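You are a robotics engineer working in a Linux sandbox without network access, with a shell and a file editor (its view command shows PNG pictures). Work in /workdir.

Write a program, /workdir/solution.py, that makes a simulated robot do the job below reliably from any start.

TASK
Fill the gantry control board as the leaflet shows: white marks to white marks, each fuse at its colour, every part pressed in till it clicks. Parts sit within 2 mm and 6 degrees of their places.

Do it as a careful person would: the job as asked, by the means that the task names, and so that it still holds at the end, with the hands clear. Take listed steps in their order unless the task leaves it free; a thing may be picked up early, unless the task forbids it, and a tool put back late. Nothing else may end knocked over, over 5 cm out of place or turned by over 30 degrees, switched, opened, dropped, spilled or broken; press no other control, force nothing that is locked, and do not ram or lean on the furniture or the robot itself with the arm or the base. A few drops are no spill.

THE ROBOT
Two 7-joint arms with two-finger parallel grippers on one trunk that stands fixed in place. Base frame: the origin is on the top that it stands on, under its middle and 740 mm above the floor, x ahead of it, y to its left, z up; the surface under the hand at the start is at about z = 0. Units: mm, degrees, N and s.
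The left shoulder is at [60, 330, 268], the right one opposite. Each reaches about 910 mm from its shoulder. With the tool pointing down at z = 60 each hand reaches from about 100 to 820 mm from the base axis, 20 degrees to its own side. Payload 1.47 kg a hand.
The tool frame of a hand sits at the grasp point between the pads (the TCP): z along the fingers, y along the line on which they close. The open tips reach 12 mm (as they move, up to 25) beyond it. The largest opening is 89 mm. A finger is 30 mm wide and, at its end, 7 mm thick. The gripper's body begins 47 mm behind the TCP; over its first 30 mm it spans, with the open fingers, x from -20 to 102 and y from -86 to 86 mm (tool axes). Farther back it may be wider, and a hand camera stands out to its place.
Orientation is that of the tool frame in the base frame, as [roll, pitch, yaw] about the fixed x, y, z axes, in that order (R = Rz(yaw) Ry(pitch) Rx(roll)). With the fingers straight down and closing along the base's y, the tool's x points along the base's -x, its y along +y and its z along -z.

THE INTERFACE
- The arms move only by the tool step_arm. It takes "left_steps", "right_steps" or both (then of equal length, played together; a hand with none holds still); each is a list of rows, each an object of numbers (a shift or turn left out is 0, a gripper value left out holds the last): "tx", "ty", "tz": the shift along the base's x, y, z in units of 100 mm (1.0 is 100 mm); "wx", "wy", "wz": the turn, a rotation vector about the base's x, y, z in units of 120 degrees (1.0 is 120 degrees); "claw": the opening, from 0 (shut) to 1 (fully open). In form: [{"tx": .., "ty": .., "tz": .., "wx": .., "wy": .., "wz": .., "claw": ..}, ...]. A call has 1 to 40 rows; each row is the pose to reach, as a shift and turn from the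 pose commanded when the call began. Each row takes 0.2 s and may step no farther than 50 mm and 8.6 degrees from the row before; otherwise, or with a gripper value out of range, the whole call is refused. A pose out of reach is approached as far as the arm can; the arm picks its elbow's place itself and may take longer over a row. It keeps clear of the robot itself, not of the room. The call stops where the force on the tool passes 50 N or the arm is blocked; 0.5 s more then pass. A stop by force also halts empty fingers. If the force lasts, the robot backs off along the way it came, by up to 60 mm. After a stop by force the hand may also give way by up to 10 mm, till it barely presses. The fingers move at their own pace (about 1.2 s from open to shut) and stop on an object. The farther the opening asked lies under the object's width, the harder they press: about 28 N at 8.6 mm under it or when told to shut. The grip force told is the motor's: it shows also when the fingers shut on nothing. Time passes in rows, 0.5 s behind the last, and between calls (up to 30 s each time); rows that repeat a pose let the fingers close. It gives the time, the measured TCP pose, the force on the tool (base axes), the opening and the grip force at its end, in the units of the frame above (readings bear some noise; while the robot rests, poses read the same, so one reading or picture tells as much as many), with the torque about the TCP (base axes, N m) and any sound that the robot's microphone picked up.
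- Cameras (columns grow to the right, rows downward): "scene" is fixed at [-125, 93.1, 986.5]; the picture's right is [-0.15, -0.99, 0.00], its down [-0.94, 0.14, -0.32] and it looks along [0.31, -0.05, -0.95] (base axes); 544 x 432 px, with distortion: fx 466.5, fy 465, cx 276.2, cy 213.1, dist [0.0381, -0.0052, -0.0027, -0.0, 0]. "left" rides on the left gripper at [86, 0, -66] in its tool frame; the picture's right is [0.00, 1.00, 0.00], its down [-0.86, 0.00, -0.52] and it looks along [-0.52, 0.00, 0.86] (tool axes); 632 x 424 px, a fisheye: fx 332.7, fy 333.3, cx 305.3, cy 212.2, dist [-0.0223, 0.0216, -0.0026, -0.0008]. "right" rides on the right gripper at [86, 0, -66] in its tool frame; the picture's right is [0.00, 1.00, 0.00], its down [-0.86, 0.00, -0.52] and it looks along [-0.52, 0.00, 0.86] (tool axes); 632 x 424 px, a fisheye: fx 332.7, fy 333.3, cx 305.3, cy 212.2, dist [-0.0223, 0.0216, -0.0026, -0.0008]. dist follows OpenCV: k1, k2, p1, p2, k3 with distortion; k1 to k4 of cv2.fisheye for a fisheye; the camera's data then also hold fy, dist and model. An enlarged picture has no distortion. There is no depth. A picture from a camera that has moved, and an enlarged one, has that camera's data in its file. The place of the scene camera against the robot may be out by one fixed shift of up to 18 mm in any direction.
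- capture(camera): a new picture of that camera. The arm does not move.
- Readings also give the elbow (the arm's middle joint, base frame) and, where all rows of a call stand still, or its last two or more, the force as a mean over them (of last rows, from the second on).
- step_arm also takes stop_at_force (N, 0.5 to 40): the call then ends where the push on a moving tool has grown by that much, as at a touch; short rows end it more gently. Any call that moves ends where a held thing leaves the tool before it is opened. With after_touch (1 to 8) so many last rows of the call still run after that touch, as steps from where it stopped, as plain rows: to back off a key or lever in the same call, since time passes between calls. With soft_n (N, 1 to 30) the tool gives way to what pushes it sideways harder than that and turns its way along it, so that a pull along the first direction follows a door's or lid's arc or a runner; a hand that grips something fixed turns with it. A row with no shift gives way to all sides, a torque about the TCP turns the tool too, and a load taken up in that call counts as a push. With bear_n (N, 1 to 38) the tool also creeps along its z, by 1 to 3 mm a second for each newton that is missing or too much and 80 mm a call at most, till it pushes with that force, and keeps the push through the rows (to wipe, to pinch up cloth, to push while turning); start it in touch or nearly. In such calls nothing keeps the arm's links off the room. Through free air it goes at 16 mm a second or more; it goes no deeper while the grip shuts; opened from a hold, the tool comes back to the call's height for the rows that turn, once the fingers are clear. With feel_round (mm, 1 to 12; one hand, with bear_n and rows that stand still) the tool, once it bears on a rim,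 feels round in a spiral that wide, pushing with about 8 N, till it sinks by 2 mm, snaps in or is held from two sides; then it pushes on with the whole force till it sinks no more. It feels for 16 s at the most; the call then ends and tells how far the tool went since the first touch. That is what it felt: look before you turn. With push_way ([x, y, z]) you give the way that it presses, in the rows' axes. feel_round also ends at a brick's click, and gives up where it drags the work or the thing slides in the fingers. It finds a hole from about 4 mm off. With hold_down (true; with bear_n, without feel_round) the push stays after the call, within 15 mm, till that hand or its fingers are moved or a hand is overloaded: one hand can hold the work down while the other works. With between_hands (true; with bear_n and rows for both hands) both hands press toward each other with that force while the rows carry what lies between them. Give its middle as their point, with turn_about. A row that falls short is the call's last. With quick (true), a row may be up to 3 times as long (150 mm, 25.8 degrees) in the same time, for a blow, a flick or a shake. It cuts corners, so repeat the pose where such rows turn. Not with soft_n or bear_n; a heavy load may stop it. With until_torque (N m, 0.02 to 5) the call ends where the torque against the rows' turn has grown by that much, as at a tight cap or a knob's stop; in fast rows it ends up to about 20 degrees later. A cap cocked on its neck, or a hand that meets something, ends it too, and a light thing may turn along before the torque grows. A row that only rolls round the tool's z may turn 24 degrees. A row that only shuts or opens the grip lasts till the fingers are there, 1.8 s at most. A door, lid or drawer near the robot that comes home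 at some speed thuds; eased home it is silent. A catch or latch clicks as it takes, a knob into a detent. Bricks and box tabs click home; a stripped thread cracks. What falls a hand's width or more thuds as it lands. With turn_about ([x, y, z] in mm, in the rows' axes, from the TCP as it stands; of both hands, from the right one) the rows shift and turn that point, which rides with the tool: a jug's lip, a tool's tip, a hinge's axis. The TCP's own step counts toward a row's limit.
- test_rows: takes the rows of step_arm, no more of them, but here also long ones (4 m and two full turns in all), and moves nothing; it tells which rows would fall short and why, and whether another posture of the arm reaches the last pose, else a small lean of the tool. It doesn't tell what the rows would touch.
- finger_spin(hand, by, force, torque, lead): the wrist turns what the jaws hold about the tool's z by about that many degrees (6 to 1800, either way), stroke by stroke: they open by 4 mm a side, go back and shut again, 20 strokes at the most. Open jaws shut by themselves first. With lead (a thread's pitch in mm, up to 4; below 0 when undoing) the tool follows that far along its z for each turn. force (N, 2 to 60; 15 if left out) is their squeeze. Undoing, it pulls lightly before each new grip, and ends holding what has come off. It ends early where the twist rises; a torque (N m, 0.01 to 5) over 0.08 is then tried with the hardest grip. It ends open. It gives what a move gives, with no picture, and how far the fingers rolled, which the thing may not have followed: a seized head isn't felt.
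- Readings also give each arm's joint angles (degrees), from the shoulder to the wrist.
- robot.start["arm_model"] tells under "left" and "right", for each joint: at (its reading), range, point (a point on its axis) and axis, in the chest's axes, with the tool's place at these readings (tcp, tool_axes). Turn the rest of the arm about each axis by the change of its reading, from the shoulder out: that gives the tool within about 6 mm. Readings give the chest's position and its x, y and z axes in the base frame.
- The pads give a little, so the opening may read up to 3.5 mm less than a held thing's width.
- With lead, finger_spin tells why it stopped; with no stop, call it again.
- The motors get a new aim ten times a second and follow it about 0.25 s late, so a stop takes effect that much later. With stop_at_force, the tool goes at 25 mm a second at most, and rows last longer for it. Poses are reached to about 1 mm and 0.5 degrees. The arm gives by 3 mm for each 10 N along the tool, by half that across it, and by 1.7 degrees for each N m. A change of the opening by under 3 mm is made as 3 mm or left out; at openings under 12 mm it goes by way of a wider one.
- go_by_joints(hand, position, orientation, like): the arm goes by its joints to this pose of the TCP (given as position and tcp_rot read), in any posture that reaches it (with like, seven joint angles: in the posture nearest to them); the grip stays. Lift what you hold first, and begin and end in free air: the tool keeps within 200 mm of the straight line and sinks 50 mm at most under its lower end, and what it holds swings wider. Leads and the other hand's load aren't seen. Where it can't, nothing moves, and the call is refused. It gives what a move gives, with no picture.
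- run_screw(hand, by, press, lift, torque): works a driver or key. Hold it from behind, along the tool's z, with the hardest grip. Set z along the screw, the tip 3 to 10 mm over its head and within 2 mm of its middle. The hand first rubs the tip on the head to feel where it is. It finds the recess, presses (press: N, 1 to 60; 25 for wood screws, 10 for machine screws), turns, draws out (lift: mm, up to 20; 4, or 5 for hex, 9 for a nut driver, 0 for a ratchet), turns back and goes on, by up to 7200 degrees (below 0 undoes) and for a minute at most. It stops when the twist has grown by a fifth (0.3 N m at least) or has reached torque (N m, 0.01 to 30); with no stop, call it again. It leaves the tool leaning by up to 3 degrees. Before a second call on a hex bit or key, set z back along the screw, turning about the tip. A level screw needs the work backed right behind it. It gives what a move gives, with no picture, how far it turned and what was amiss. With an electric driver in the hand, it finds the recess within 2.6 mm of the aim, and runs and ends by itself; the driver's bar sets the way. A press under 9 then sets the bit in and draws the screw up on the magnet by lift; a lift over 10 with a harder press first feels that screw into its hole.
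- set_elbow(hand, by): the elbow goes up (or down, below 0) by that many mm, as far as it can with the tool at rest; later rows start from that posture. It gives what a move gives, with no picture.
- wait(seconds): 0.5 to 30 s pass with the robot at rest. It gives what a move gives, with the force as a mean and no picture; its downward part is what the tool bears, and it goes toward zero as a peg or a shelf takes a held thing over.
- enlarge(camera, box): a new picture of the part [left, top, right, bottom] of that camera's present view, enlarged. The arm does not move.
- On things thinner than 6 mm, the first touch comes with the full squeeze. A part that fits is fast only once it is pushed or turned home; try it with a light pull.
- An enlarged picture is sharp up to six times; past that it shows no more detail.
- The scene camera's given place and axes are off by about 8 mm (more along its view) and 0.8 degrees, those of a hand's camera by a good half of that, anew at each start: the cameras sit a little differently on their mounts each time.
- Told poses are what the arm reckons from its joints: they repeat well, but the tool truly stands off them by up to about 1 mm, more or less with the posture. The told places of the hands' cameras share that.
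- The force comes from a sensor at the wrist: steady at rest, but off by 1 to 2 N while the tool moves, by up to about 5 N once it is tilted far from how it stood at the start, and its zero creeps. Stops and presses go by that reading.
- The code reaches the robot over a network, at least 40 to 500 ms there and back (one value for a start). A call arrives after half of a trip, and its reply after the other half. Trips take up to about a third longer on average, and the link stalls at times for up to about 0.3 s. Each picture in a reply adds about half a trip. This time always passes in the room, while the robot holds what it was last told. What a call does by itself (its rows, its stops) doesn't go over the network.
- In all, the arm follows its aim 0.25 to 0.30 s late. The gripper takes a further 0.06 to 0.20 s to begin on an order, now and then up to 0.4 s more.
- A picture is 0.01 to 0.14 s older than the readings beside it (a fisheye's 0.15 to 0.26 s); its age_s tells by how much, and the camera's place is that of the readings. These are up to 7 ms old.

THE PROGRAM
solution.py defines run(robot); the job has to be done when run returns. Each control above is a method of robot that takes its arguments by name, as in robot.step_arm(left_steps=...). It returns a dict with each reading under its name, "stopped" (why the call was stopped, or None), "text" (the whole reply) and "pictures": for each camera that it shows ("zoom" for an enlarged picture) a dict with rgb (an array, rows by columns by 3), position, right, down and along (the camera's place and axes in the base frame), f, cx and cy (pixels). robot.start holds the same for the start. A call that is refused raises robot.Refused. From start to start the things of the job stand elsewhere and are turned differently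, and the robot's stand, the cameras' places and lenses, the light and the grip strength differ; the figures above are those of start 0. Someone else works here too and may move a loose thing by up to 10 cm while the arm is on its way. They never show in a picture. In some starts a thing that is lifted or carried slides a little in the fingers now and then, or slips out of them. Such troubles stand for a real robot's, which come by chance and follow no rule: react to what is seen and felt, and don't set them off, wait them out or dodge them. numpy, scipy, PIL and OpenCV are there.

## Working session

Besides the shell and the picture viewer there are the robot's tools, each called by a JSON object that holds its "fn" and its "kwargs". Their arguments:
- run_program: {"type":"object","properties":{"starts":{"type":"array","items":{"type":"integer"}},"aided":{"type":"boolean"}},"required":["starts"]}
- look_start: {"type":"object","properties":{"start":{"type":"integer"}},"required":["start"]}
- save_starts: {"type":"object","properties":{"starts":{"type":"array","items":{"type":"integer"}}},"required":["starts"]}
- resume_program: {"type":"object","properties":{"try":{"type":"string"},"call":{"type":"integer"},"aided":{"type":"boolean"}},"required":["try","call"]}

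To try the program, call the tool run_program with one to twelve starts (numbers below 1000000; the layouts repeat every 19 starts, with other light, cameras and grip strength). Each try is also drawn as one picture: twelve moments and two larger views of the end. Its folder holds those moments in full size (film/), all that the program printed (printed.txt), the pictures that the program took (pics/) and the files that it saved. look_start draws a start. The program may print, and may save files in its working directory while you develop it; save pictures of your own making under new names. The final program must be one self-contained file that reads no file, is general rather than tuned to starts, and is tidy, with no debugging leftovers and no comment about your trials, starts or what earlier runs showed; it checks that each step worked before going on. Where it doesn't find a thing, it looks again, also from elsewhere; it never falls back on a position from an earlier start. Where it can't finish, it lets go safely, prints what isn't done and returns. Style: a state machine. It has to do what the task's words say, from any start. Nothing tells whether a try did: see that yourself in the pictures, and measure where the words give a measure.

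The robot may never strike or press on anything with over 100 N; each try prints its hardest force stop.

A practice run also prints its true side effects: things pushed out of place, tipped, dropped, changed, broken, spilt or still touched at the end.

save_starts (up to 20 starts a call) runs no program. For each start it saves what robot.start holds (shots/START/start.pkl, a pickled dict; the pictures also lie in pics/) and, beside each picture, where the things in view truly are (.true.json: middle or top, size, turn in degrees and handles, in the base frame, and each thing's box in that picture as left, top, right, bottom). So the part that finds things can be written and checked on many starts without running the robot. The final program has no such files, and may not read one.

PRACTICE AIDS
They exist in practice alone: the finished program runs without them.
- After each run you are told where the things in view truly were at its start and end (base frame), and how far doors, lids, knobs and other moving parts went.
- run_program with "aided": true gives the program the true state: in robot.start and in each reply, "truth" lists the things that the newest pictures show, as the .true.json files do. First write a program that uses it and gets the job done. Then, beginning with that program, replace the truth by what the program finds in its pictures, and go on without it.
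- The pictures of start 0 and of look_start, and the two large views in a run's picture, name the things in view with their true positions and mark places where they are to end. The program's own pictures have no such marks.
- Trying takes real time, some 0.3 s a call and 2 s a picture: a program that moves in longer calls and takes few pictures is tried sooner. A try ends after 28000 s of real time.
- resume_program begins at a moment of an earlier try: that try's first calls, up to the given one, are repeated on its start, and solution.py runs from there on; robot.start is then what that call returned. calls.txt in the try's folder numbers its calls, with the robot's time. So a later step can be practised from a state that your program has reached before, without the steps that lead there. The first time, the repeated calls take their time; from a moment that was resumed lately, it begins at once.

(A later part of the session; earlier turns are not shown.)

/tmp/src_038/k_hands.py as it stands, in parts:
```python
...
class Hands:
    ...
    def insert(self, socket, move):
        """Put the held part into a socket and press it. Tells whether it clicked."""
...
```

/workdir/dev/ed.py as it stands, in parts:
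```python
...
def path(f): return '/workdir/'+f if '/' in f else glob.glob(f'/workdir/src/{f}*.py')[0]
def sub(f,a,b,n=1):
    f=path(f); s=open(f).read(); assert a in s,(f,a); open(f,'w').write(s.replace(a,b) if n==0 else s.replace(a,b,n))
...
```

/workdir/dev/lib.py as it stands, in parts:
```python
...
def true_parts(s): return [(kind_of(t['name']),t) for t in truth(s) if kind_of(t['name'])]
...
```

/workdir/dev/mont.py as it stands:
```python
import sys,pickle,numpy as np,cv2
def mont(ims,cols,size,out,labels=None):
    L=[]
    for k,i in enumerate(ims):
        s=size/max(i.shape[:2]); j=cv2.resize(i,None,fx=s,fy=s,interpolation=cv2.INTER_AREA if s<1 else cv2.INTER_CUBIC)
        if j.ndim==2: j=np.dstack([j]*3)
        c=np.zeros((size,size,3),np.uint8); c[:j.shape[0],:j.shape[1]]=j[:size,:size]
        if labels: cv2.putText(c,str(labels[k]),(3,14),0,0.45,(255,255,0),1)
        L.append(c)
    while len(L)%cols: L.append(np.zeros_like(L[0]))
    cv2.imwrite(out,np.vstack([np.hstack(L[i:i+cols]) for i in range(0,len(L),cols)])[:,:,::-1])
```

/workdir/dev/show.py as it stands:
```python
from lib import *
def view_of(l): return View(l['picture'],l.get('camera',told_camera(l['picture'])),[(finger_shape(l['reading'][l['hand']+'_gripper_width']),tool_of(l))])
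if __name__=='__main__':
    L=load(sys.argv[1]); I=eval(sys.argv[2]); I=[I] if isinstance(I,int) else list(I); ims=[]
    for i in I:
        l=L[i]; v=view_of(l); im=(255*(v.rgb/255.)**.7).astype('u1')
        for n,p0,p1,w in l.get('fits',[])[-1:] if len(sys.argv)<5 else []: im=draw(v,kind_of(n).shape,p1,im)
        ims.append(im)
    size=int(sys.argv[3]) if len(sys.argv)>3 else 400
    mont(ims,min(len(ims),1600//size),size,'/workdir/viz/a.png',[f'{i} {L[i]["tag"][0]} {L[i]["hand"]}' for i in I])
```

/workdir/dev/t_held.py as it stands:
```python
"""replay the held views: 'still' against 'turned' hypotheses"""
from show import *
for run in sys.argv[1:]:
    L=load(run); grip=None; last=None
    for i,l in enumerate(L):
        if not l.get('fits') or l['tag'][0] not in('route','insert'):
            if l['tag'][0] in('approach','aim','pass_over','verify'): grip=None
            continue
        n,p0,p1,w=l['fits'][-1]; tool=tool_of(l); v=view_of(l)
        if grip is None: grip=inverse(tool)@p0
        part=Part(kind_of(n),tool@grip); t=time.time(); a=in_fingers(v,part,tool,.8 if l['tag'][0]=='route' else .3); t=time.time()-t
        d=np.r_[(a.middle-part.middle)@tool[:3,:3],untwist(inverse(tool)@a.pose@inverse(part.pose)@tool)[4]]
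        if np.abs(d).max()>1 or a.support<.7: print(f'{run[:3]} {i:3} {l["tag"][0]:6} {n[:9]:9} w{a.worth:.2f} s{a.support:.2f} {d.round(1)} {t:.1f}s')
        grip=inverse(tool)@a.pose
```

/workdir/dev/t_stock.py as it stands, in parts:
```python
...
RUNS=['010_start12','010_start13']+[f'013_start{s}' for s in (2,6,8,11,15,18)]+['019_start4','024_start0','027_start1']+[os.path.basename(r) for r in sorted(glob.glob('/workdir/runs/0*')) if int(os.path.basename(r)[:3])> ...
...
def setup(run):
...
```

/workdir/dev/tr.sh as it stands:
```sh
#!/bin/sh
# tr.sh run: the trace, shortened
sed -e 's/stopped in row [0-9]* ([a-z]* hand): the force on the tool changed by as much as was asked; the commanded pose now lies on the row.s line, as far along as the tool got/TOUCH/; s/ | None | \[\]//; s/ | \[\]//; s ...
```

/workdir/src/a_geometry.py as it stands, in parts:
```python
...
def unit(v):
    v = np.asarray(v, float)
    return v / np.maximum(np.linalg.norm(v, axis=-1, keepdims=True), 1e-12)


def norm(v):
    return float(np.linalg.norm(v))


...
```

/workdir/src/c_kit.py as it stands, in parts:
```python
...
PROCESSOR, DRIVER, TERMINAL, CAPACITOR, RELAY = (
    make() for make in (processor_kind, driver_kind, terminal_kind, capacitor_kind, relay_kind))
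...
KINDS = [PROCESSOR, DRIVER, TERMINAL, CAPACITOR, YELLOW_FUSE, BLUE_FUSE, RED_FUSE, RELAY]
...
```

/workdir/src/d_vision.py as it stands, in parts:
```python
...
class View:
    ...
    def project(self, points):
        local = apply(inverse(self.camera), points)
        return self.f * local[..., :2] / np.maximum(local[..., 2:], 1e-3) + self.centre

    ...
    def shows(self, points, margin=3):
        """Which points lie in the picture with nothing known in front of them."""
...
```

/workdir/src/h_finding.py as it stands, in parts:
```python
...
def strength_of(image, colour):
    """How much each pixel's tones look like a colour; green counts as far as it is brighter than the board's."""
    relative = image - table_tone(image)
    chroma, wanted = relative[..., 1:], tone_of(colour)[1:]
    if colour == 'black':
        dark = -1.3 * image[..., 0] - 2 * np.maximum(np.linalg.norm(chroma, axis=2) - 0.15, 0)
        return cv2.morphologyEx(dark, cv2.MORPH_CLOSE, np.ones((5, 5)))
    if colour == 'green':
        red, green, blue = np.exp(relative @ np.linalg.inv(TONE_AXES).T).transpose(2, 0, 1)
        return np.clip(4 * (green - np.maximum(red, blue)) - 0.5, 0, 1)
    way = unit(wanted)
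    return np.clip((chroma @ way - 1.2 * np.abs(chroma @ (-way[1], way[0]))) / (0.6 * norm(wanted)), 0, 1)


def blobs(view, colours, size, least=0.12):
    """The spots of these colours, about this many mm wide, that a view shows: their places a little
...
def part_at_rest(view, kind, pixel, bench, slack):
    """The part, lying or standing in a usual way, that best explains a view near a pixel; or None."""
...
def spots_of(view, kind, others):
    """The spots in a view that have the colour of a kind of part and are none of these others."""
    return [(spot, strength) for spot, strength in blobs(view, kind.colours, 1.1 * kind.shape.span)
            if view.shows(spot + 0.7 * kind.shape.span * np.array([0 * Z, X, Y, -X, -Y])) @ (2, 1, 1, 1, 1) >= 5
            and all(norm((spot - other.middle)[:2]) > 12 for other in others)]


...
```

```bash
cd /workdir/dev; cat t_lean.py spy.py x_drop.py; ls ../runs | tail -60 | tr '\n' ' '; df -h /workdir /tmp
```

```text
"""replay measure on the inspect views of a run: t_lean.py RUN first_index kind"""
from show import *
src=open('/workdir/dev/spy.py').read(); exec(src[src.index('def freeze('):src.index('SNAPS = {}')])
def bench_at(run,n):
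    S=pickle.load(open(glob.glob(f'/workdir/runs/{run}*')[0]+'/states.pkl','rb')); s=[s for s in S if s['n']<n][-1]; st=thaw(s['state'],{}); return Bench(**st['bench']),st
if __name__=='__main__':
    run=sys.argv[1]; L=load(run); i=int(sys.argv[2]); b,st=bench_at(run,L[i]['n']); V=[view_of(L[i]),view_of(L[i+1])]; kind=st['job']['socket'].kind
    m=max([p for p in b.loose if p.kind is kind] or [p for p in b.doubtful if p.kind is kind],key=lambda p:p.worth).middle
    r=measure(V,kind,m,b); print(r.middle,r.pose[2,:3],r.worth,r.support)
    body=np.array([0,0,6.45]); out=[r]
    for ax in (X,):
        f=r.pose@frame(None,body)@turn(ax,180)@frame(None,-body); q=judged(V,kind,fit_edges(V,kind.shape,f,spring(2,6))); print(q.middle,q.pose[2,:3],q.worth,q.support); out.append(q)
    ims=[(255*(v.rgb/255.)**.7).astype('u1') for v in V]
    mont(ims+[draw(v,kind.shape,p.pose,im.copy()) for p in out for v,im in zip(V,ims)],3,520,'/workdir/viz/a.png')


# ---- development aids
import pickle, time, os, traceback, re
np.set_printoptions(suppress=True, precision=2, linewidth=170)
LOG = []; MOVES = []; TRACE = open('trace.txt', 'w')
def say(*a): print(*a, file=TRACE, flush=True)
class Spy:
    def __init__(s, robot):
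        s.r = robot; s.start = robot.start; s.Refused = robot.Refused; s.last = dict(robot.start); s.tag = None; s.n = 0; s.job = None
    def __getattr__(s, name):
        def f(**k):
            try:
                r = getattr(s.r, name)(**k)
            except s.Refused as e:
                h = k.get('hand', 'left'); say('      REFUSED', name, h, str(e)[:24], 'from', np.array(s.last[h + '_position']), np.round(s.last[h + '_joint angles']), 'to', np.array(k.get('position', 0)), np.round(k.get('like', 0)))
                MOVES.append(dict(ok=False, k=k, last={a: b for a, b in s.last.items() if a not in ('pictures', 'text', 'truth')})); raise
            if name == 'go_by_joints': MOVES.append(dict(ok=True, k=k, last={a: b for a, b in s.last.items() if a not in ('pictures', 'text', 'truth')}, after=r[k['hand'] + '_joint angles'], took=r['time'] - s.last['time']))
            s.n += 1
            if name != 'test_rows': s.last.update(r)
            elif 'every row is in reach' not in r['text']: say('      test:', r['text'][:260].replace('\n', ' '))
            if name == 'enlarge':
                LOG.append(dict(tag=s.tag, camera=s.job and s.job.rig.camera(k['camera']), n=s.n, hand=k['camera'], picture=r['pictures']['zoom'], truth=r.get('truth'),
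                                reading={a: b for a, b in s.last.items() if a not in ('pictures', 'text', 'truth')}))
            extra = {a: b for a, b in k.items() if not a.endswith('_steps')} if name == 'step_arm' else {}
            sound = r.get('heard') or []
            h = 'left' if 'left_steps' in k or k.get('hand') == 'left' else 'right'
            claw = name == 'step_arm' and 'claw' in k[h + '_steps'][0]
            if extra or sound or r.get('stopped') or claw:
                say(f'      #{s.n} {name} {h} {extra} pos {r.get(h + "_position")} F {r.get(h + "_ft_force")} w {r.get(h + "_gripper_width")} g {r.get(h + "_grip_force")} | {r.get("stopped")} | {sound}')
            return r
        return f
def save_log():
    for l in LOG:
        l['picture'] = dict(l['picture'], rgb=cv2.imencode('.jpg', l['picture']['rgb'], [cv2.IMWRITE_JPEG_QUALITY, 96, cv2.IMWRITE_JPEG_SAMPLING_FACTOR, cv2.IMWRITE_JPEG_SAMPLING_FACTOR_444])[1])
    pickle.dump(LOG, open('log.pkl', 'wb'))
def desc(g): return f'hold{g.hold.axis} w{g.hold.width} +{g.opening-g.hold.width:.0f} z{g.tool[:3,2]} x{g.tool[:3,0]} tip{apply(g.tool,(0,0,tip_reach(g.hold.width)))} A{g.contact():.0f}'
def wrap_method(cls, name, after):
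    old = getattr(cls, name)
    def new(self, *a, **k):
        r = old(self, *a, **k); after(self, r, *a, **k); return r
    setattr(cls, name, new)
_followed = followed
def followed(view, part, stiffness, rotations, slack, *more):
    r = _followed(view, part, stiffness, rotations, slack, *more)
    say(f'    followed#{len(LOG)-1} {part.kind.name} worth {r.worth:.2f} sup {r.support:.2f} moved {r.middle - part.middle} turned {untwist(inverse(part.pose) @ r.pose)[3:]}')
    LOG[-1].setdefault('fits', []).append((part.kind.name, part.pose, r.pose, r.worth)); LOG[-1]['camera'] = view.camera
    return r
_in_fingers = in_fingers
def in_fingers(view, part, tool, play):
    r = _in_fingers(view, part, tool, play)
    say(f'    held#{len(LOG)-1} {part.kind.name} worth {r.worth:.2f} sup {r.support:.2f} moved {(r.middle - part.middle) @ tool[:3,:3]} turned {untwist(inverse(tool) @ r.pose @ inverse(part.pose) @ tool)[3:]}')
    LOG[-1].setdefault('fits', []).append((part.kind.name, part.pose, r.pose, r.worth)); LOG[-1]['camera'] = view.camera
    return r
wrap_method(Planner, 'picking', lambda s, m, p, so: say('    plan', p.middle, m and (m.hand, round(float(m.cost), 1), desc(m.grasp))))
wrap_method(Hands, 'sight_socket', lambda s, g, *a, **k: say('    goal', g[:3, 3], 'from here', untwist(inverse(g) @ s.rig.tool(s.hand)), desc(s.grasp)))
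wrap_method(Scout, 'inspect', lambda s, m, p: say('    inspect', p.middle, m and (m.middle, m.pose[2, :3], round(float(m.worth), 2))))
wrap_method(Hands, 'height_seen', lambda s, h, *a: say(f'    height#{len(LOG)-1}', h))
wrap_method(Planner, 'meeting', lambda s, m, h, a, b: say('    meeting', desc(a), '->', desc(b), m and [(x.hand, x.pose[:3, 3], x.pose[:3, 2]) for x in m]))
def snapshot(job):
    b = job.bench; P = lambda p: (p.kind.name, p.pose, p.worth); h = job.hands
    return dict(board=b.board, leaflet=b.leaflet, holder=b.holder, corr=dict(job.rig.correction), mount=job.rig.mount, loose=[P(p) for p in b.loose], doubtful=[P(p) for p in b.doubtful],
                seated={s.name: P(p) for s, p in b.seated.items()}, aim=dict(job.rig.aim), res=[])
def restore(job, d):
    b = job.bench; P = lambda t: Part(next(k for k in KINDS if k.name == t[0]), t[1], t[2])
    b.board, b.leaflet, b.holder, job.rig.correction, job.rig.mount, job.rig.aim = d['board'], d['leaflet'], d['holder'], d['corr'], d['mount'], d['aim']
    b.loose, b.doubtful = [P(t) for t in d['loose']], [P(t) for t in d['doubtful']]
    b.seated = {s: P(d['seated'][s.name]) for s in SOCKETS if s.name in d['seated']}; job.scout.tours = 1
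def freeze(o, memo):
    if id(o) in memo: return memo[id(o)]
    if isinstance(o, Kind): return {'@': 'kind', 'n': o.name}
    if isinstance(o, Socket): return {'@': 'socket', 'n': o.name}
    if isinstance(o, (Part, Grasp, Move, Hold, Effort)):
        memo[id(o)] = d = {'@': type(o).__name__}; d['v'] = {k: freeze(v, memo) for k, v in vars(o).items()}; return d
    if isinstance(o, dict): return {'@': 'dict', 'v': [(freeze(k, memo), freeze(v, memo)) for k, v in o.items()]}
    if isinstance(o, (list, tuple)): return type(o)(freeze(v, memo) for v in o)
    return o.copy() if isinstance(o, np.ndarray) else o
def thaw(o, memo):
    if isinstance(o, (list, tuple)): return type(o)(thaw(v, memo) for v in o)
    if not isinstance(o, dict): return o
    if id(o) in memo: return memo[id(o)]
    t = o['@']
    if t == 'kind': return next(k for k in KINDS if k.name == o['n'])
    if t == 'socket': return next(k for k in SOCKETS if k.name == o['n'])
    if t == 'dict': return {thaw(k, memo): thaw(v, memo) for k, v in o['v']}
    memo[id(o)] = r = globals()[t](**{k: thaw(v, memo) for k, v in o['v'].items()}); return r
def holders(job): return dict(job=job, bench=job.bench, mover=job.mover, hands=job.hands, scout=job.scout, planner=job.planner, rig=job.rig)
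SKIP = ('rig', 'bench', 'mover', 'hands', 'scout', 'planner', 'robot', 'reading', 'arms', 'lenses', 'postures')
def full(job): return freeze({n: {k: v for k, v in vars(o).items() if k not in SKIP and not callable(v)} for n, o in holders(job).items()}, {})
def unfull(job, d):
    for n, attrs in thaw(d, {}).items(): vars(holders(job)[n]).update(attrs)
SNAPS = {}; STATES = []
def traced(robot, resume=None, only=None, state=None):
    """resume=(run, call) restores the bench at a choose; state=(run, index) restores everything at any state"""
    robot = Spy(robot); t0 = time.time(); old = resume or state
    if old:
        first = f'/workdir/runs/{old[0]}/start.pkl'
        first = pickle.load(open(first if os.path.exists(first) else f'/workdir/shots/{old[0].split("start")[1]}/start.pkl', 'rb'))
        now = {**first, **robot.start, 'pictures': first['pictures']}
        robot.start = first; job = Job(robot); job.rig.reading = dict(now); robot.last = dict(now)
    else:
        job = Job(robot)
    robot.job = job
    pickle.dump({k: v for k, v in robot.start.items()}, open('start.pkl', 'wb'))
    for name in [n for n in vars(Job) if not n.startswith('_') and n != 'run' and callable(getattr(Job, n)) and getattr(Job, n).__code__.co_argcount == 1]:
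        def w(f=getattr(job, name), name=name):
            robot.tag = (name, job.socket and job.socket.name)
            if name == 'choose': SNAPS[robot.n] = snapshot(job)
            say(f'[S{len(STATES)} c{robot.n} t={job.rig.reading["time"]:.0f} real={time.time() - t0:.0f}] {name} {job.socket and job.socket.name}')
            STATES.append(dict(name=name, n=robot.n, time=job.rig.reading['time'], state=full(job), reading={a: b for a, b in job.rig.reading.items() if a not in ('pictures', 'text', 'truth')}))
            try: return f()
            except Trouble as e: say('  TROUBLE', e); raise
            except Exception: say('  BUG', traceback.format_exc()[-900:]); raise
        w.__name__ = name
        setattr(job, name, w)
    if resume:
        d = pickle.load(open(f'/workdir/runs/{resume[0]}/snaps.pkl', 'rb'))[resume[1]]; robot.n = resume[1]
        restore(job, d); job.begin = job.choose; job.done = list(job.bench.seated)
    if state:
        d = pickle.load(open(f'/workdir/runs/{state[0]}/states.pkl', 'rb'))[state[1]]; robot.n = d['n']
        unfull(job, d['state']); job.rig.reading = {**d['reading'], **{k: v for k, v in now.items() if k in d['reading'] and first.get(k) is not v}}; job.begin = getattr(job, d['name'])
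    if only is not None: job.agenda = [s for s in SOCKETS if s.name in only]
    try: job.run()
    except Exception: print(traceback.format_exc()[-900:])
    finally:
        save_log(); pickle.dump(SNAPS, open('snaps.pkl', 'wb')); pickle.dump(STATES, open('states.pkl', 'wb')); pickle.dump(MOVES, open('moves.pkl', 'wb'))
        if SNAPS: pickle.dump(SNAPS[min(SNAPS)], open('bench.pkl', 'wb'))
    print('time', job.rig.reading['time'], 'real', round(time.time() - t0), 'seated', len(job.done))
wrap_method(Planner, 'nudging', lambda s, m, p: say('    nudging', p.middle, m and (m[1].hand, m[1].pose[:3, 3], m[1].pose[:3, 0], m[1].pose[:3, 2], m[0].way, m[0].opening)))
DROPS = []
def true_things(robot, kind):
    key = {'processor': 'processor', 'driver': 'stepper driver'}.get(kind.name, kind.name)
    return [t for t in (LOG[-1]['truth'] or []) if key in t['name']]
def drop(job, rng):
    rig, b, sc, H, mover = job.rig, job.bench, job.scout, job.hands, job.mover
    hand, kind, move = H.hand, H.kind, job.move
    over_board = rng.random() < 0.78
    for _ in range(30):
        spot = apply(b.board, (rng.uniform(-70, 75), rng.uniform(-110, 110), 0)) if over_board else np.r_[rng.uniform(130, 470), rng.uniform(-220, 330), 0]
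        if not over_board and b.off_board(spot) < 10: continue
        pose = placed(turn(level(rng.uniform(0, 360)), rng.uniform(0, 25)) @ move.pose, spot + rng.uniform(95, 160) * Z)
        posture = mover.posture(hand, pose, mover.body(hand))
        if posture and posture[1] < 4 and least_gap(posed(pose, mover.body(hand)), b.obstacles()) > 14 and works(mover.go, hand, pose, posture[0]): break
    way = level(rng.uniform(0, 360)) * rng.uniform(0, 14)
    rows = [dict(tx=way[0] * i / 100, ty=way[1] * i / 100, claw=1.0) for i in range(1, 6)]
    last = H.held().middle + 2 * way
    rig.step(hand, rows); H.note_hold(hand); rig.grip(hand, FULL_OPENING)
    known = [p.middle for p in (*b.loose, *b.seated.values()) if p.kind is kind]
    def find(): 
        ts = [t for t in true_things(rig.robot, kind) if all(norm((np.array(t['centre']) - k)[:2]) > 8 for k in known)]
        return min(ts, key=lambda t: norm((np.array(t['centre']) - last)[:2]), default=None)
    point = np.r_[last[:2], 20.]
    h = sc.nearer_hand(point); mover.face(h, point, 380); sc.overlook(h, point, 150); wide = len(LOG) - 1
    t = find()
    entry = dict(kind=kind.name, last=last, wide=wide, close=[], truth=t, bench=freeze(dict(vars(b)), {}), socket=job.socket.name)
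    DROPS.append(entry); say('    DROP', kind.name, last, t)
    if t is None: return
    c = np.array(t['centre']); guess = c + rng.normal(0, 1, 3) * (4, 4, 3); entry['guess'] = guess
    b.loose.append(Part(kind, about_middle(kind.shape, np.eye(4), c), -1.0))
    h, first = sc.nearer_hand(c), rng.uniform(0, 360)
    for slants, bearings in (((0, 10), range(0, 360, 60)), *(((32, 42, 22), [first + k + a for a in (0, 25, -25)]) for k in (0, 120, 240))):
        if works(mover.face, h, guess, 215, slants, bearings):
            sc.overlook(h, guess, 48); entry['close'].append(len(LOG) - 1); entry['truth'] = find() or entry['truth']
    pickle.dump(DROPS, open('drops.pkl', 'wb'))
def run(robot):
    rng = np.random.default_rng(int(abs(np.sum(robot.start['pictures']['scene']['rgb'].astype(int)))) % 100000)
    _insert, _locate, _freeze = Job.insert, Job.locate, freeze
    def insert(self):
        if rng.random() < 0.25 and not self.bench.crowding(self.socket): return _insert(self)
        drop(self, rng); return self.choose
    def locate(self):
        parts = [p for p in self.bench.loose if p.kind is self.socket.kind and p.worth >= 0.15]
        if not parts or self.spent.states > 16: return self.give_up
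        self.part = max(parts, key=lambda p: p.worth); self.move = None
        self.part = self.scout.confirmed(self.part, False)
        return self.approach if self.part else self.give_up
    def route(self):
        self.hands.sight_held()
        if self.hands.kind is not self.socket.kind: return self.lay_down
        self.move = self.planner.seating(self.hands.hand, self.hands.grasp, self.socket, self.bench.obstacles())
        if self.move: return self.insert
        self.move = Move(0, self.hands.hand, self.rig.tool(self.hands.hand), None); drop(self, rng); return self.choose
    Job.insert, Job.locate, Job.route = insert, locate, route
    Job.search = Job.make_room = lambda self: self.give_up
    Job.review = lambda self: self.finish if not self.agenda else (self.rig.pops.clear(), self.choose)[1]
    Job.MOST.troubles = 4
    Scout.search_near = lambda self, point: None
    _vars = Part
    traced(robot)
024_start0 024_start1 025_start1 026_start0 027_start1 028_start22 028_start25 029_start27 029_start30 029_start31 029_start37 030_start40 030_start46 030_start47 030_start48 030_start51 030_start53 030_start54 030_start55 031_start38 031_start39 031_start41 031_start42 031_start43 031_start44 031_start45 031_start49 031_start50 031_start52 031_start56 031_start65 032_start41 033_start41 034_start41 035_start41 036_start41 037_start57 037_start58 037_start59 037_start60 037_start62 037_start66 037_start67 037_start68 037_start69 037_start70 037_start74 037_start75 038_start1007 038_start1008 038_start1009 038_start1010 038_start1011 038_start1012 038_start1013 038_start1014 038_start1016 038_start1017 038_start1021 038_start1023 Filesystem      Size  Used Avail Use% Mounted on
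/dev/vda        252G  8.9G   73G  11% /
/dev/vda        252G  8.9G   73G  11% /
```

```bash
cd /workdir/dev; cat show.py | head -60; export OMP_NUM_THREADS=1 OPENBLAS_NUM_THREADS=1; (timeout 560 python t_stock.py '[13:37:2]' > /tmp/s1.txt 2>&1 &) ; timeout 560 python t_stock.py '[14:37:2]' > /tmp/s2.txt 2>&1; sleep 5; cat /tmp/s1.txt /tmp/s2.txt
```

```text
from lib import *
def view_of(l): return View(l['picture'],l.get('camera',told_camera(l['picture'])),[(finger_shape(l['reading'][l['hand']+'_gripper_width']),tool_of(l))])
if __name__=='__main__':
    L=load(sys.argv[1]); I=eval(sys.argv[2]); I=[I] if isinstance(I,int) else list(I); ims=[]
    for i in I:
        l=L[i]; v=view_of(l); im=(255*(v.rgb/255.)**.7).astype('u1')
        for n,p0,p1,w in l.get('fits',[])[-1:] if len(sys.argv)<5 else []: im=draw(v,kind_of(n).shape,p1,im)
        ims.append(im)
    size=int(sys.argv[3]) if len(sys.argv)>3 else 400
    mont(ims,min(len(ims),1600//size),size,'/workdir/viz/a.png',[f'{i} {L[i]["tag"][0]} {L[i]["hand"]}' for i in I])
== 029_start27 views 12 cpu 41 least red fu 0.34 termin 0.46 termin 0.46
   doubtful [('red fu', 0.26), ('capaci', 0.24), ('yellow', 0.24), ('relay', 0.15)]
== 029_start31 views 12 cpu 41 least red fu 0.35 driver 0.47 termin 0.51
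   doubtful [('yellow', 0.25), ('yellow', 0.22), ('relay', 0.15), ('yellow', 0.14)]
== 030_start40 views 12 cpu 36 least driver 0.36 proces 0.38 termin 0.43
   doubtful [('capaci', 0.33), ('capaci', 0.32), ('capaci', 0.28), ('capaci', 0.28)]
== 030_start47 views 12 cpu 38 least red fu 0.36 blue f 0.39 termin 0.42
   doubtful [('capaci', 0.2), ('capaci', 0.2), ('capaci', 0.2), ('capaci', 0.19)]
== 030_start51 views 12 cpu 33 least yellow 0.46 termin 0.49 termin 0.50
   doubtful [('capaci', 0.28), ('capaci', 0.27), ('capaci', 0.25), ('relay', 0.18)]
== 030_start54 views 12 cpu 29 least red fu 0.33 driver 0.46 capaci 0.47
   doubtful [('yellow', 0.23), ('red fu', 0.22)]
== 031_start38 views 12 cpu 34 least termin 0.49 termin 0.51 blue f 0.55
   doubtful [('capaci', 0.21), ('capaci', 0.21), ('capaci', 0.21), ('capaci', 0.21)]
== 031_start41 views 12 cpu 28 least red fu 0.38 termin 0.42 termin 0.45
   doubtful [('capaci', 0.16), ('capaci', 0.16), ('relay', 0.16)]
== 031_start43 views 12 cpu 32 least yellow 0.45 driver 0.45 red fu 0.48
   missing processor [113.0, -18.0, 10.0] 0 doubtful: [(False, 0.05, [106.0, 570.0])]
   doubtful [('capaci', 0.27), ('capaci', 0.27), ('capaci', 0.25), ('capaci', 0.25)]
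== 031_start45 views 12 cpu 35 least proces 0.31 red fu 0.41 termin 0.45
   doubtful [('capaci', 0.3), ('capaci', 0.28), ('capaci', 0.28), ('capaci', 0.28)]
== 031_start50 views 12 cpu 36 least red fu 0.41 termin 0.50 driver 0.50
   doubtful [('red fu', 0.2), ('capaci', 0.17), ('blue f', 0.16), ('relay', 0.15)]
== 031_start56 views 12 cpu 32 least blue f 0.26 termin 0.48 termin 0.48
   doubtful [('yellow', 0.24), ('yellow', 0.23), ('red fu', 0.22), ('capaci', 0.17)]
== 029_start30 views 12 cpu 31 least yellow 0.26 capaci 0.38 termin 0.49
   doubtful [('capaci', 0.3), ('capaci', 0.15), ('capaci', 0.15), ('capaci', 0.14)]
== 029_start37 views 12 cpu 37 least blue f 0.25 termin 0.49 termin 0.52
   doubtful [('red fu', 0.17), ('yellow', 0.14)]
== 030_start46 views 12 cpu 48 least red fu 0.34 termin 0.42 driver 0.50
   doubtful [('yellow', 0.22), ('relay', 0.2), ('capaci', 0.15), ('red fu', 0.14)]
== 030_start48 views 12 cpu 30 least red fu 0.32 capaci 0.37 termin 0.49
   doubtful [('capaci', 0.14)]
== 030_start53 views 12 cpu 33 least blue f 0.43 termin 0.44 termin 0.45
   doubtful [('capaci', 0.23), ('relay', 0.16), ('capaci', 0.15), ('capaci', 0.13)]
== 030_start55 views 12 cpu 30 least yellow 0.33 termin 0.40 termin 0.48
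   doubtful [('capaci', 0.16), ('capaci', 0.14), ('yellow', 0.14)]
== 031_start39 views 12 cpu 35 least termin 0.43 termin 0.50 capaci 0.51
   doubtful [('yellow', 0.31), ('yellow', 0.29), ('yellow', 0.22), ('relay', 0.18)]
== 031_start42 views 12 cpu 38 least termin 0.42 termin 0.45 termin 0.48
   doubtful [('red fu', 0.27), ('capaci', 0.27), ('capaci', 0.22), ('capaci', 0.22)]
== 031_start44 views 12 cpu 34 least red fu 0.34 termin 0.44 termin 0.46
   doubtful [('capaci', 0.23), ('relay', 0.19), ('capaci', 0.17), ('yellow', 0.16)]
== 031_start49 views 12 cpu 37 least yellow 0.35 termin 0.36 termin 0.41
   doubtful [('blue f', 0.28), ('capaci', 0.26), ('capaci', 0.25), ('capaci', 0.24)]
== 031_start52 views 12 cpu 30 least capaci 0.48 yellow 0.48 termin 0.49
   doubtful [('capaci', 0.25), ('capaci', 0.15), ('capaci', 0.14)]
== 031_start65 views 12 cpu 44 least red fu 0.32 capaci 0.48 blue f 0.48
   doubtful [('yellow', 0.24), ('relay', 0.18), ('red fu', 0.18), ('relay', 0.13)]
```

```bash
cd /workdir/dev; export OMP_NUM_THREADS=1 OPENBLAS_NUM_THREADS=1; ./tr.sh 031_start43 | grep -v "{} pos" | head -24; cat > /tmp/q.py <<'E'
import sys; sys.path.insert(0,'/workdir/dev')
from t_stock import *
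sc,views=setup('031_start43'); p=np.array([113,-18,10.])
V=[v for v in views if ((v.project(p)>0)&(v.project(p)<v.size)).all()]
print([(v.project(p).round(),v.shows(p[None])) for v in V])
mont([(255*(v.rgb/255.)**.7).astype('u1') for v in V],2,700,'/workdir/viz/a.png')
for v in V:
    print([(s.round(),round(float(w),2)) for s,w in spots_of(v,PROCESSOR,[])][:6])
    r=part_at_rest(v,PROCESSOR,v.project(p),sc.bench,14); print(r and (r.middle,r.worth,r.support))
E
python /tmp/q.py
```

```text
[S0 c0 t=0 real=0] begin None
[S1 c2 t=2 real=2] survey None
[S2 c73 t=108 real=203] choose None
[S3 c73 t=108 real=203] locate PROCESSOR
 inspect [106.43 568.86 11.57] None
[S4 c79 t=146 real=235] locate PROCESSOR
[S5 c79 t=146 real=235] survey PROCESSOR
[S6 c116 t=199 real=337] locate PROCESSOR
[S7 c116 t=199 real=337] approach PROCESSOR
 plan [112.2 -18.87 9.58] ('right', 0.2, 'hold1 w12 +13 z[-0. 0. -1.] x[-1. 0. 0.] tip[-1.01 0. 6.16] A172')
[S8 c118 t=233 real=357] aim PROCESSOR
 followed#36 processor worth 0.73 sup 0.87 moved [0.79 0.07 -0.02] turned [-0.47 0.17 0.04]
[S9 c120 t=234 real=360] pick PROCESSOR
 #123 right {'saf': 4.0} pos [114.5, -18.0, 37.5] F [0.2, 0.3, -0.2] w 24.5 g 0.0
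[S10 c126 t=243 real=367] route PROCESSOR
 held#37 processor worth 0.61 sup 0.83 moved [0.05 0.45 -0.01] turned [-0.02 0.25 0.2]
[S11 c128 t=245 real=370] insert PROCESSOR
 held#38 processor worth 0.55 sup 0.76 moved [0.13 0.49 0.05] turned [0.01 0.06 0.12]
 goal [315.42 -57.68 51.84] from here [1.21 -0.92 -15.06 -0.18 -0.05 0.17] hold1 w12 +13 z[0. 0. -1.] x[-1. -0. -0.] tip[-1.61 -0.49 6.67] A153
 held#39 processor worth 0.52 sup 0.72 moved [0.02 0.37 -0.16] turned [0.01 0.25 -0.02]
 goal [315.07 -57.63 51.6] from here [0.12 0.53 -9.7 -0.18 0.21 0.02] hold1 w12 +13 z[0. 0. -1.] x[-1. 0. -0.] tip[-1.61 -0.37 6.51] A172
 #137 right {'bear_n': 28, 'push_way': [-0.0, -0.0, -1.0], 'feel_round': 3} pos [316.2, -58.2, 51.3] F [0.1, -0.1, 0.6] w 12.2 g 27.7 | stopped in row 3 (right hand): it sank and bears again, or is held from two sides; the commanded pose is now the measured one | snap
[S12 c137 t=269 real=403] release PROCESSOR
[S13 c140 t=272 real=406] verify PROCESSOR
[(array([299., 262.]), array([ True]))]
[(array([ 187., -152.,   10.]), 0.31)]
(array([114.01, -19.11,   9.31]), np.float64(0.5224056256638379), np.float64(0.6405330716814576))
```

```bash
cd /workdir/dev; export OMP_NUM_THREADS=1 OPENBLAS_NUM_THREADS=1; (timeout 500 python t_held.py 037_start57 037_start59 037_start68 > /tmp/s1.txt 2>&1 &) ; timeout 500 python t_held.py 037_start60 037_start66 037_start69 > /tmp/s2.txt 2>&1; sleep 8; cat /tmp/s1.txt /tmp/s2.txt
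```

```text
037  38 route  driver    w0.52 s0.85 [-0.1  0.2 -0.3 -1.1] 0.1s
037  84 route  blue fuse w0.66 s0.92 [0.2 0.5 0.1 1.1] 0.1s
037  89 insert blue fuse w0.48 s0.91 [ -0.5   0.   -4.5 -37. ] 0.2s
037  96 route  blue fuse w0.10 s0.70 [ 0.1 -0.4 -0.  -0.2] 0.2s
037  30 route  driver    w0.65 s0.90 [ 0.1  0.2  2.2 -0.5] 0.1s
037  92 route  blue fuse w0.59 s0.87 [ 0.   0.2 -0.   1. ] 0.1s
037 101 route  red fuse  w0.60 s0.91 [-0.   0.1 -0.   1.3] 0.1s
037 114 insert relay     w0.61 s0.91 [-0.3 -0.1  2.2 -0.1] 0.0s
037  76 insert yellow fu w0.13 s0.68 [-0.  0.  0.  0.] 0.2s
037 104 route  blue fuse w0.10 s0.40 [-0.   0.2 -0.   0.1] 0.2s
037 225 route  red fuse  w0.44 s0.64 [0.5 0.7 0.4 0.3] 0.3s
037  39 insert driver    w0.35 s0.68 [ 0.1  0.  -0.  -0.1] 0.3s
037  52 route  terminal  w0.65 s0.84 [-0.   0.1 -0.2 -1.7] 0.1s
037  59 route  terminal  w0.56 s0.77 [ 0.   0.1 -0.   1.4] 0.1s
037  62 insert terminal  w0.38 s0.68 [-0. -0.  0. -0.] 0.2s
037  86 route  blue fuse w0.49 s0.68 [ 0.   0.3 -0.   0.6] 0.3s
037  44 insert terminal  w0.45 s0.82 [ 0.2 -0.2  2.8  0. ] 0.0s
037  48 route  terminal  w0.49 s0.78 [-0.1  0.2 -0.2 -1.3] 0.1s
037  61 route  terminal  w0.62 s0.83 [ 0.9  0.1  0.9 -1.8] 0.1s
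037  64 insert terminal  w0.46 s0.73 [-0.3 -0.   2.4  0. ] 0.0s
037  75 insert capacitor w0.56 s0.88 [-0.6  0.  -3.6 -3.5] 0.2s
037  89 route  blue fuse w0.68 s0.92 [0.5 0.2 0.3 1. ] 0.1s
037 115 insert relay     w0.60 s0.92 [-0.   0.   2.7  0.1] 0.0s
037  21 route  processor w0.67 s0.90 [ 0.2 -0.   0.1  1.4] 0.0s
037  72 route  terminal  w0.56 s0.79 [ 0.   0.  -0.   1.5] 0.1s
037 119 route  blue fuse w0.16 s0.67 [-0.   0.1  0.  -0. ] 0.2s
```

View /workdir/viz/a.png

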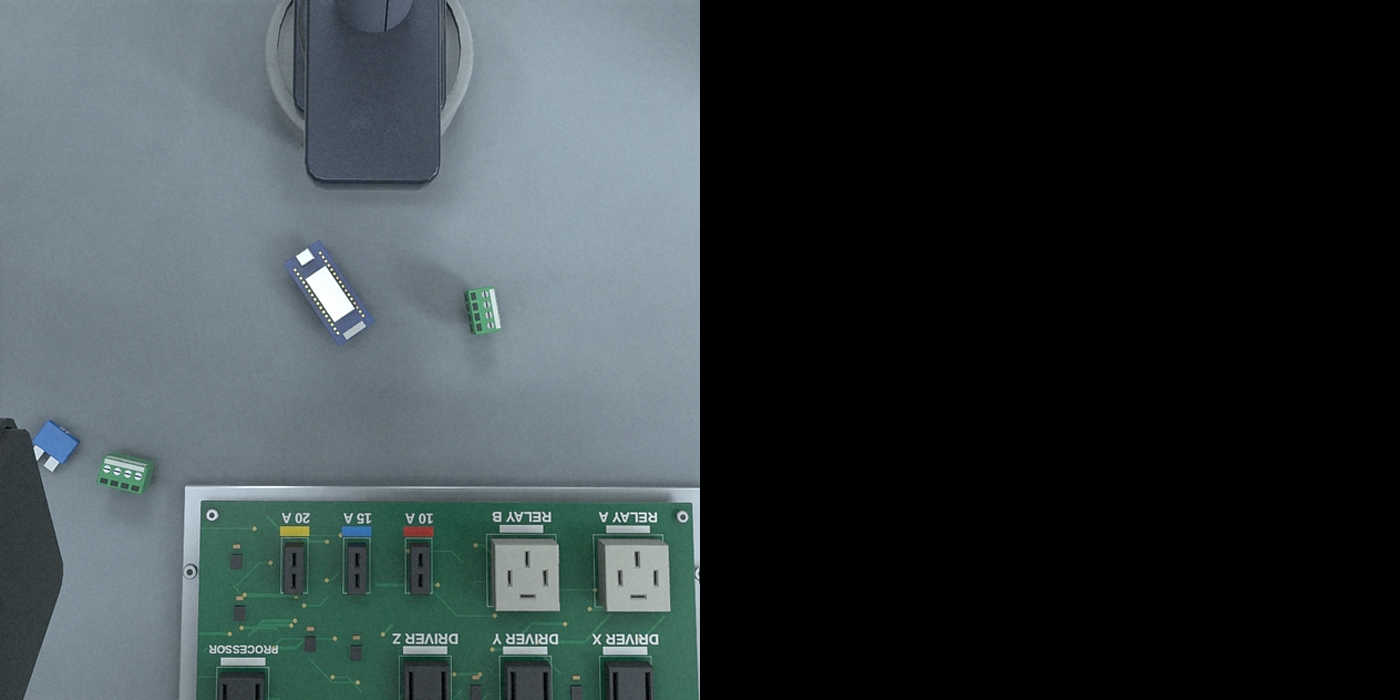

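```bash
cd /workdir/dev; export OMP_NUM_THREADS=1 OPENBLAS_NUM_THREADS=1; cat > /tmp/q.py <<'E'
import sys; sys.path.insert(0,'/workdir/dev')
from t_stock import *
import collections
out=collections.defaultdict(list)
for run in RUNS[11:]:
    r=setup(run)
    if not r: continue
    sc,views=r; T=true_parts(int(run.split('start')[1]))
    for kind in KINDS:
        B=[(s,w) for v in views for s,w in blobs(v,kind.colours,1.1*kind.shape.span,0.03)]
        for k,t in T:
            if k is kind: out[kind.name].append((round(float(max([w for s,w in B if norm((s-t['centre'])[:2])<kind.shape.span*.6+4],default=0)),2),run[4:]))
for k,v in out.items(): print(k,sorted(v)[:5],np.median([a for a,_ in v]))
E
python /tmp/q.py
```

```text
processor [(0.06, 'start1012'), (0.09, 'start43'), (0.11, 'start62'), (0.13, 'start44'), (0.15, 'start1013')] 0.24
driver [(0.45, 'start1007'), (0.46, 'start39'), (0.46, 'start40'), (0.46, 'start43'), (0.46, 'start47')] 0.51
terminal block [(0.15, 'start44'), (0.17, 'start1013'), (0.2, 'start43'), (0.2, 'start68'), (0.21, 'start70')] 0.315
capacitor [(0.17, 'start53'), (0.38, 'start1013'), (0.39, 'start1023'), (0.39, 'start25'), (0.39, 'start44')] 0.45
yellow fuse [(0.22, 'start30'), (0.24, 'start49'), (0.24, 'start68'), (0.35, 'start1021'), (0.38, 'start74')] 0.63
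blue fuse [(0.45, 'start47'), (0.49, 'start53'), (0.51, 'start39'), (0.51, 'start58'), (0.57, 'start57')] 0.63
red fuse [(0.38, 'start1014'), (0.49, 'start1017'), (0.54, 'start67'), (0.56, 'start1011'), (0.56, 'start45')] 0.63
relay [(0.39, 'start40'), (0.41, 'start59'), (0.43, 'start1009'), (0.43, 'start44'), (0.45, 'start1010')] 0.55
```

```bash
cd /workdir/dev; export OMP_NUM_THREADS=1 OPENBLAS_NUM_THREADS=1; cat ed.py; python - <<'E'
from ed import *
sub('h',"""    way = unit(wanted)
    return np.clip((chroma @ way - 1.2 * np.abs(chroma @ (-way[1], way[0]))) / (0.6 * norm(wanted)), 0, 1)
""","""    way = unit(wanted)
    strength = np.clip((chroma @ way - 1.2 * np.abs(chroma @ (-way[1], way[0]))) / (0.6 * norm(wanted)), 0, 1)
    # The processor shows its colour only as a rim.
    return cv2.dilate(strength, np.ones((3, 3))) if colour == 'navy' else strength
""")
E
head -20 lib.py; python /tmp/q.py
```

```text
import glob
def path(f): return '/workdir/'+f if '/' in f else glob.glob(f'/workdir/src/{f}*.py')[0]
def sub(f,a,b,n=1):
    f=path(f); s=open(f).read(); assert a in s,(f,a); open(f,'w').write(s.replace(a,b) if n==0 else s.replace(a,b,n))
def between(f,a,b,new):
    f=path(f); s=open(f).read(); i=s.index(a); j=s.index(b,i) if b else len(s); open(f,'w').write(s[:i]+new+s[j:])
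import glob,sys,pickle,os
sys.path.insert(0,'/workdir/dev')
for _f in sorted(glob.glob('/workdir/src/*.py')): exec(compile(open(_f).read(),_f,'exec'))
from mont import mont
np.set_printoptions(suppress=True,precision=2,linewidth=170)
def draw(view,shape,pose,im=None,col=(255,255,0),gam=.7):
    if im is None: im=(255*(view.rgb/255.)**gam).astype('u1')
    i,p,w=shape.edges_from(apply(inverse(pose),view.eye)); P=apply(pose,p); s=view.shows(P)
    for u in view.project(P[s]): cv2.circle(im,tuple(np.round(u*16).astype(int).tolist()),int(16*1.3),col,-1,cv2.LINE_AA,4)
    return im
import json,time
def truth(s):
    th={}
    for c in ['scene','left','right']:
        for t in json.load(open(f'/workdir/shots/{s%19}/pics/000_{c}.true.json'))['things']: th[(t['name'],tuple(t['centre']))]=t
    return list(th.values())
def kind_of(name):
    return next((k for k in KINDS if k.name in name),None)
def true_parts(s): return [(kind_of(t['name']),t) for t in truth(s) if kind_of(t['name'])]
def load(run):
processor [(0.16, 'start1012'), (0.25, 'start43'), (0.3, 'start62'), (0.36, 'start70'), (0.37, 'start44')] 0.44
driver [(0.45, 'start1007'), (0.46, 'start39'), (0.46, 'start40'), (0.46, 'start43'), (0.46, 'start47')] 0.51
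terminal block [(0.15, 'start44'), (0.17, 'start1013'), (0.2, 'start43'), (0.2, 'start68'), (0.21, 'start70')] 0.315
capacitor [(0.17, 'start53'), (0.38, 'start1013'), (0.39, 'start1023'), (0.39, 'start25'), (0.39, 'start44')] 0.45
yellow fuse [(0.22, 'start30'), (0.24, 'start49'), (0.24, 'start68'), (0.35, 'start1021'), (0.38, 'start74')] 0.63
blue fuse [(0.45, 'start47'), (0.49, 'start53'), (0.51, 'start39'), (0.51, 'start58'), (0.57, 'start57')] 0.63
red fuse [(0.38, 'start1014'), (0.49, 'start1017'), (0.54, 'start67'), (0.56, 'start1011'), (0.56, 'start45')] 0.63
relay [(0.39, 'start40'), (0.41, 'start59'), (0.43, 'start1009'), (0.43, 'start44'), (0.45, 'start1010')] 0.55
```

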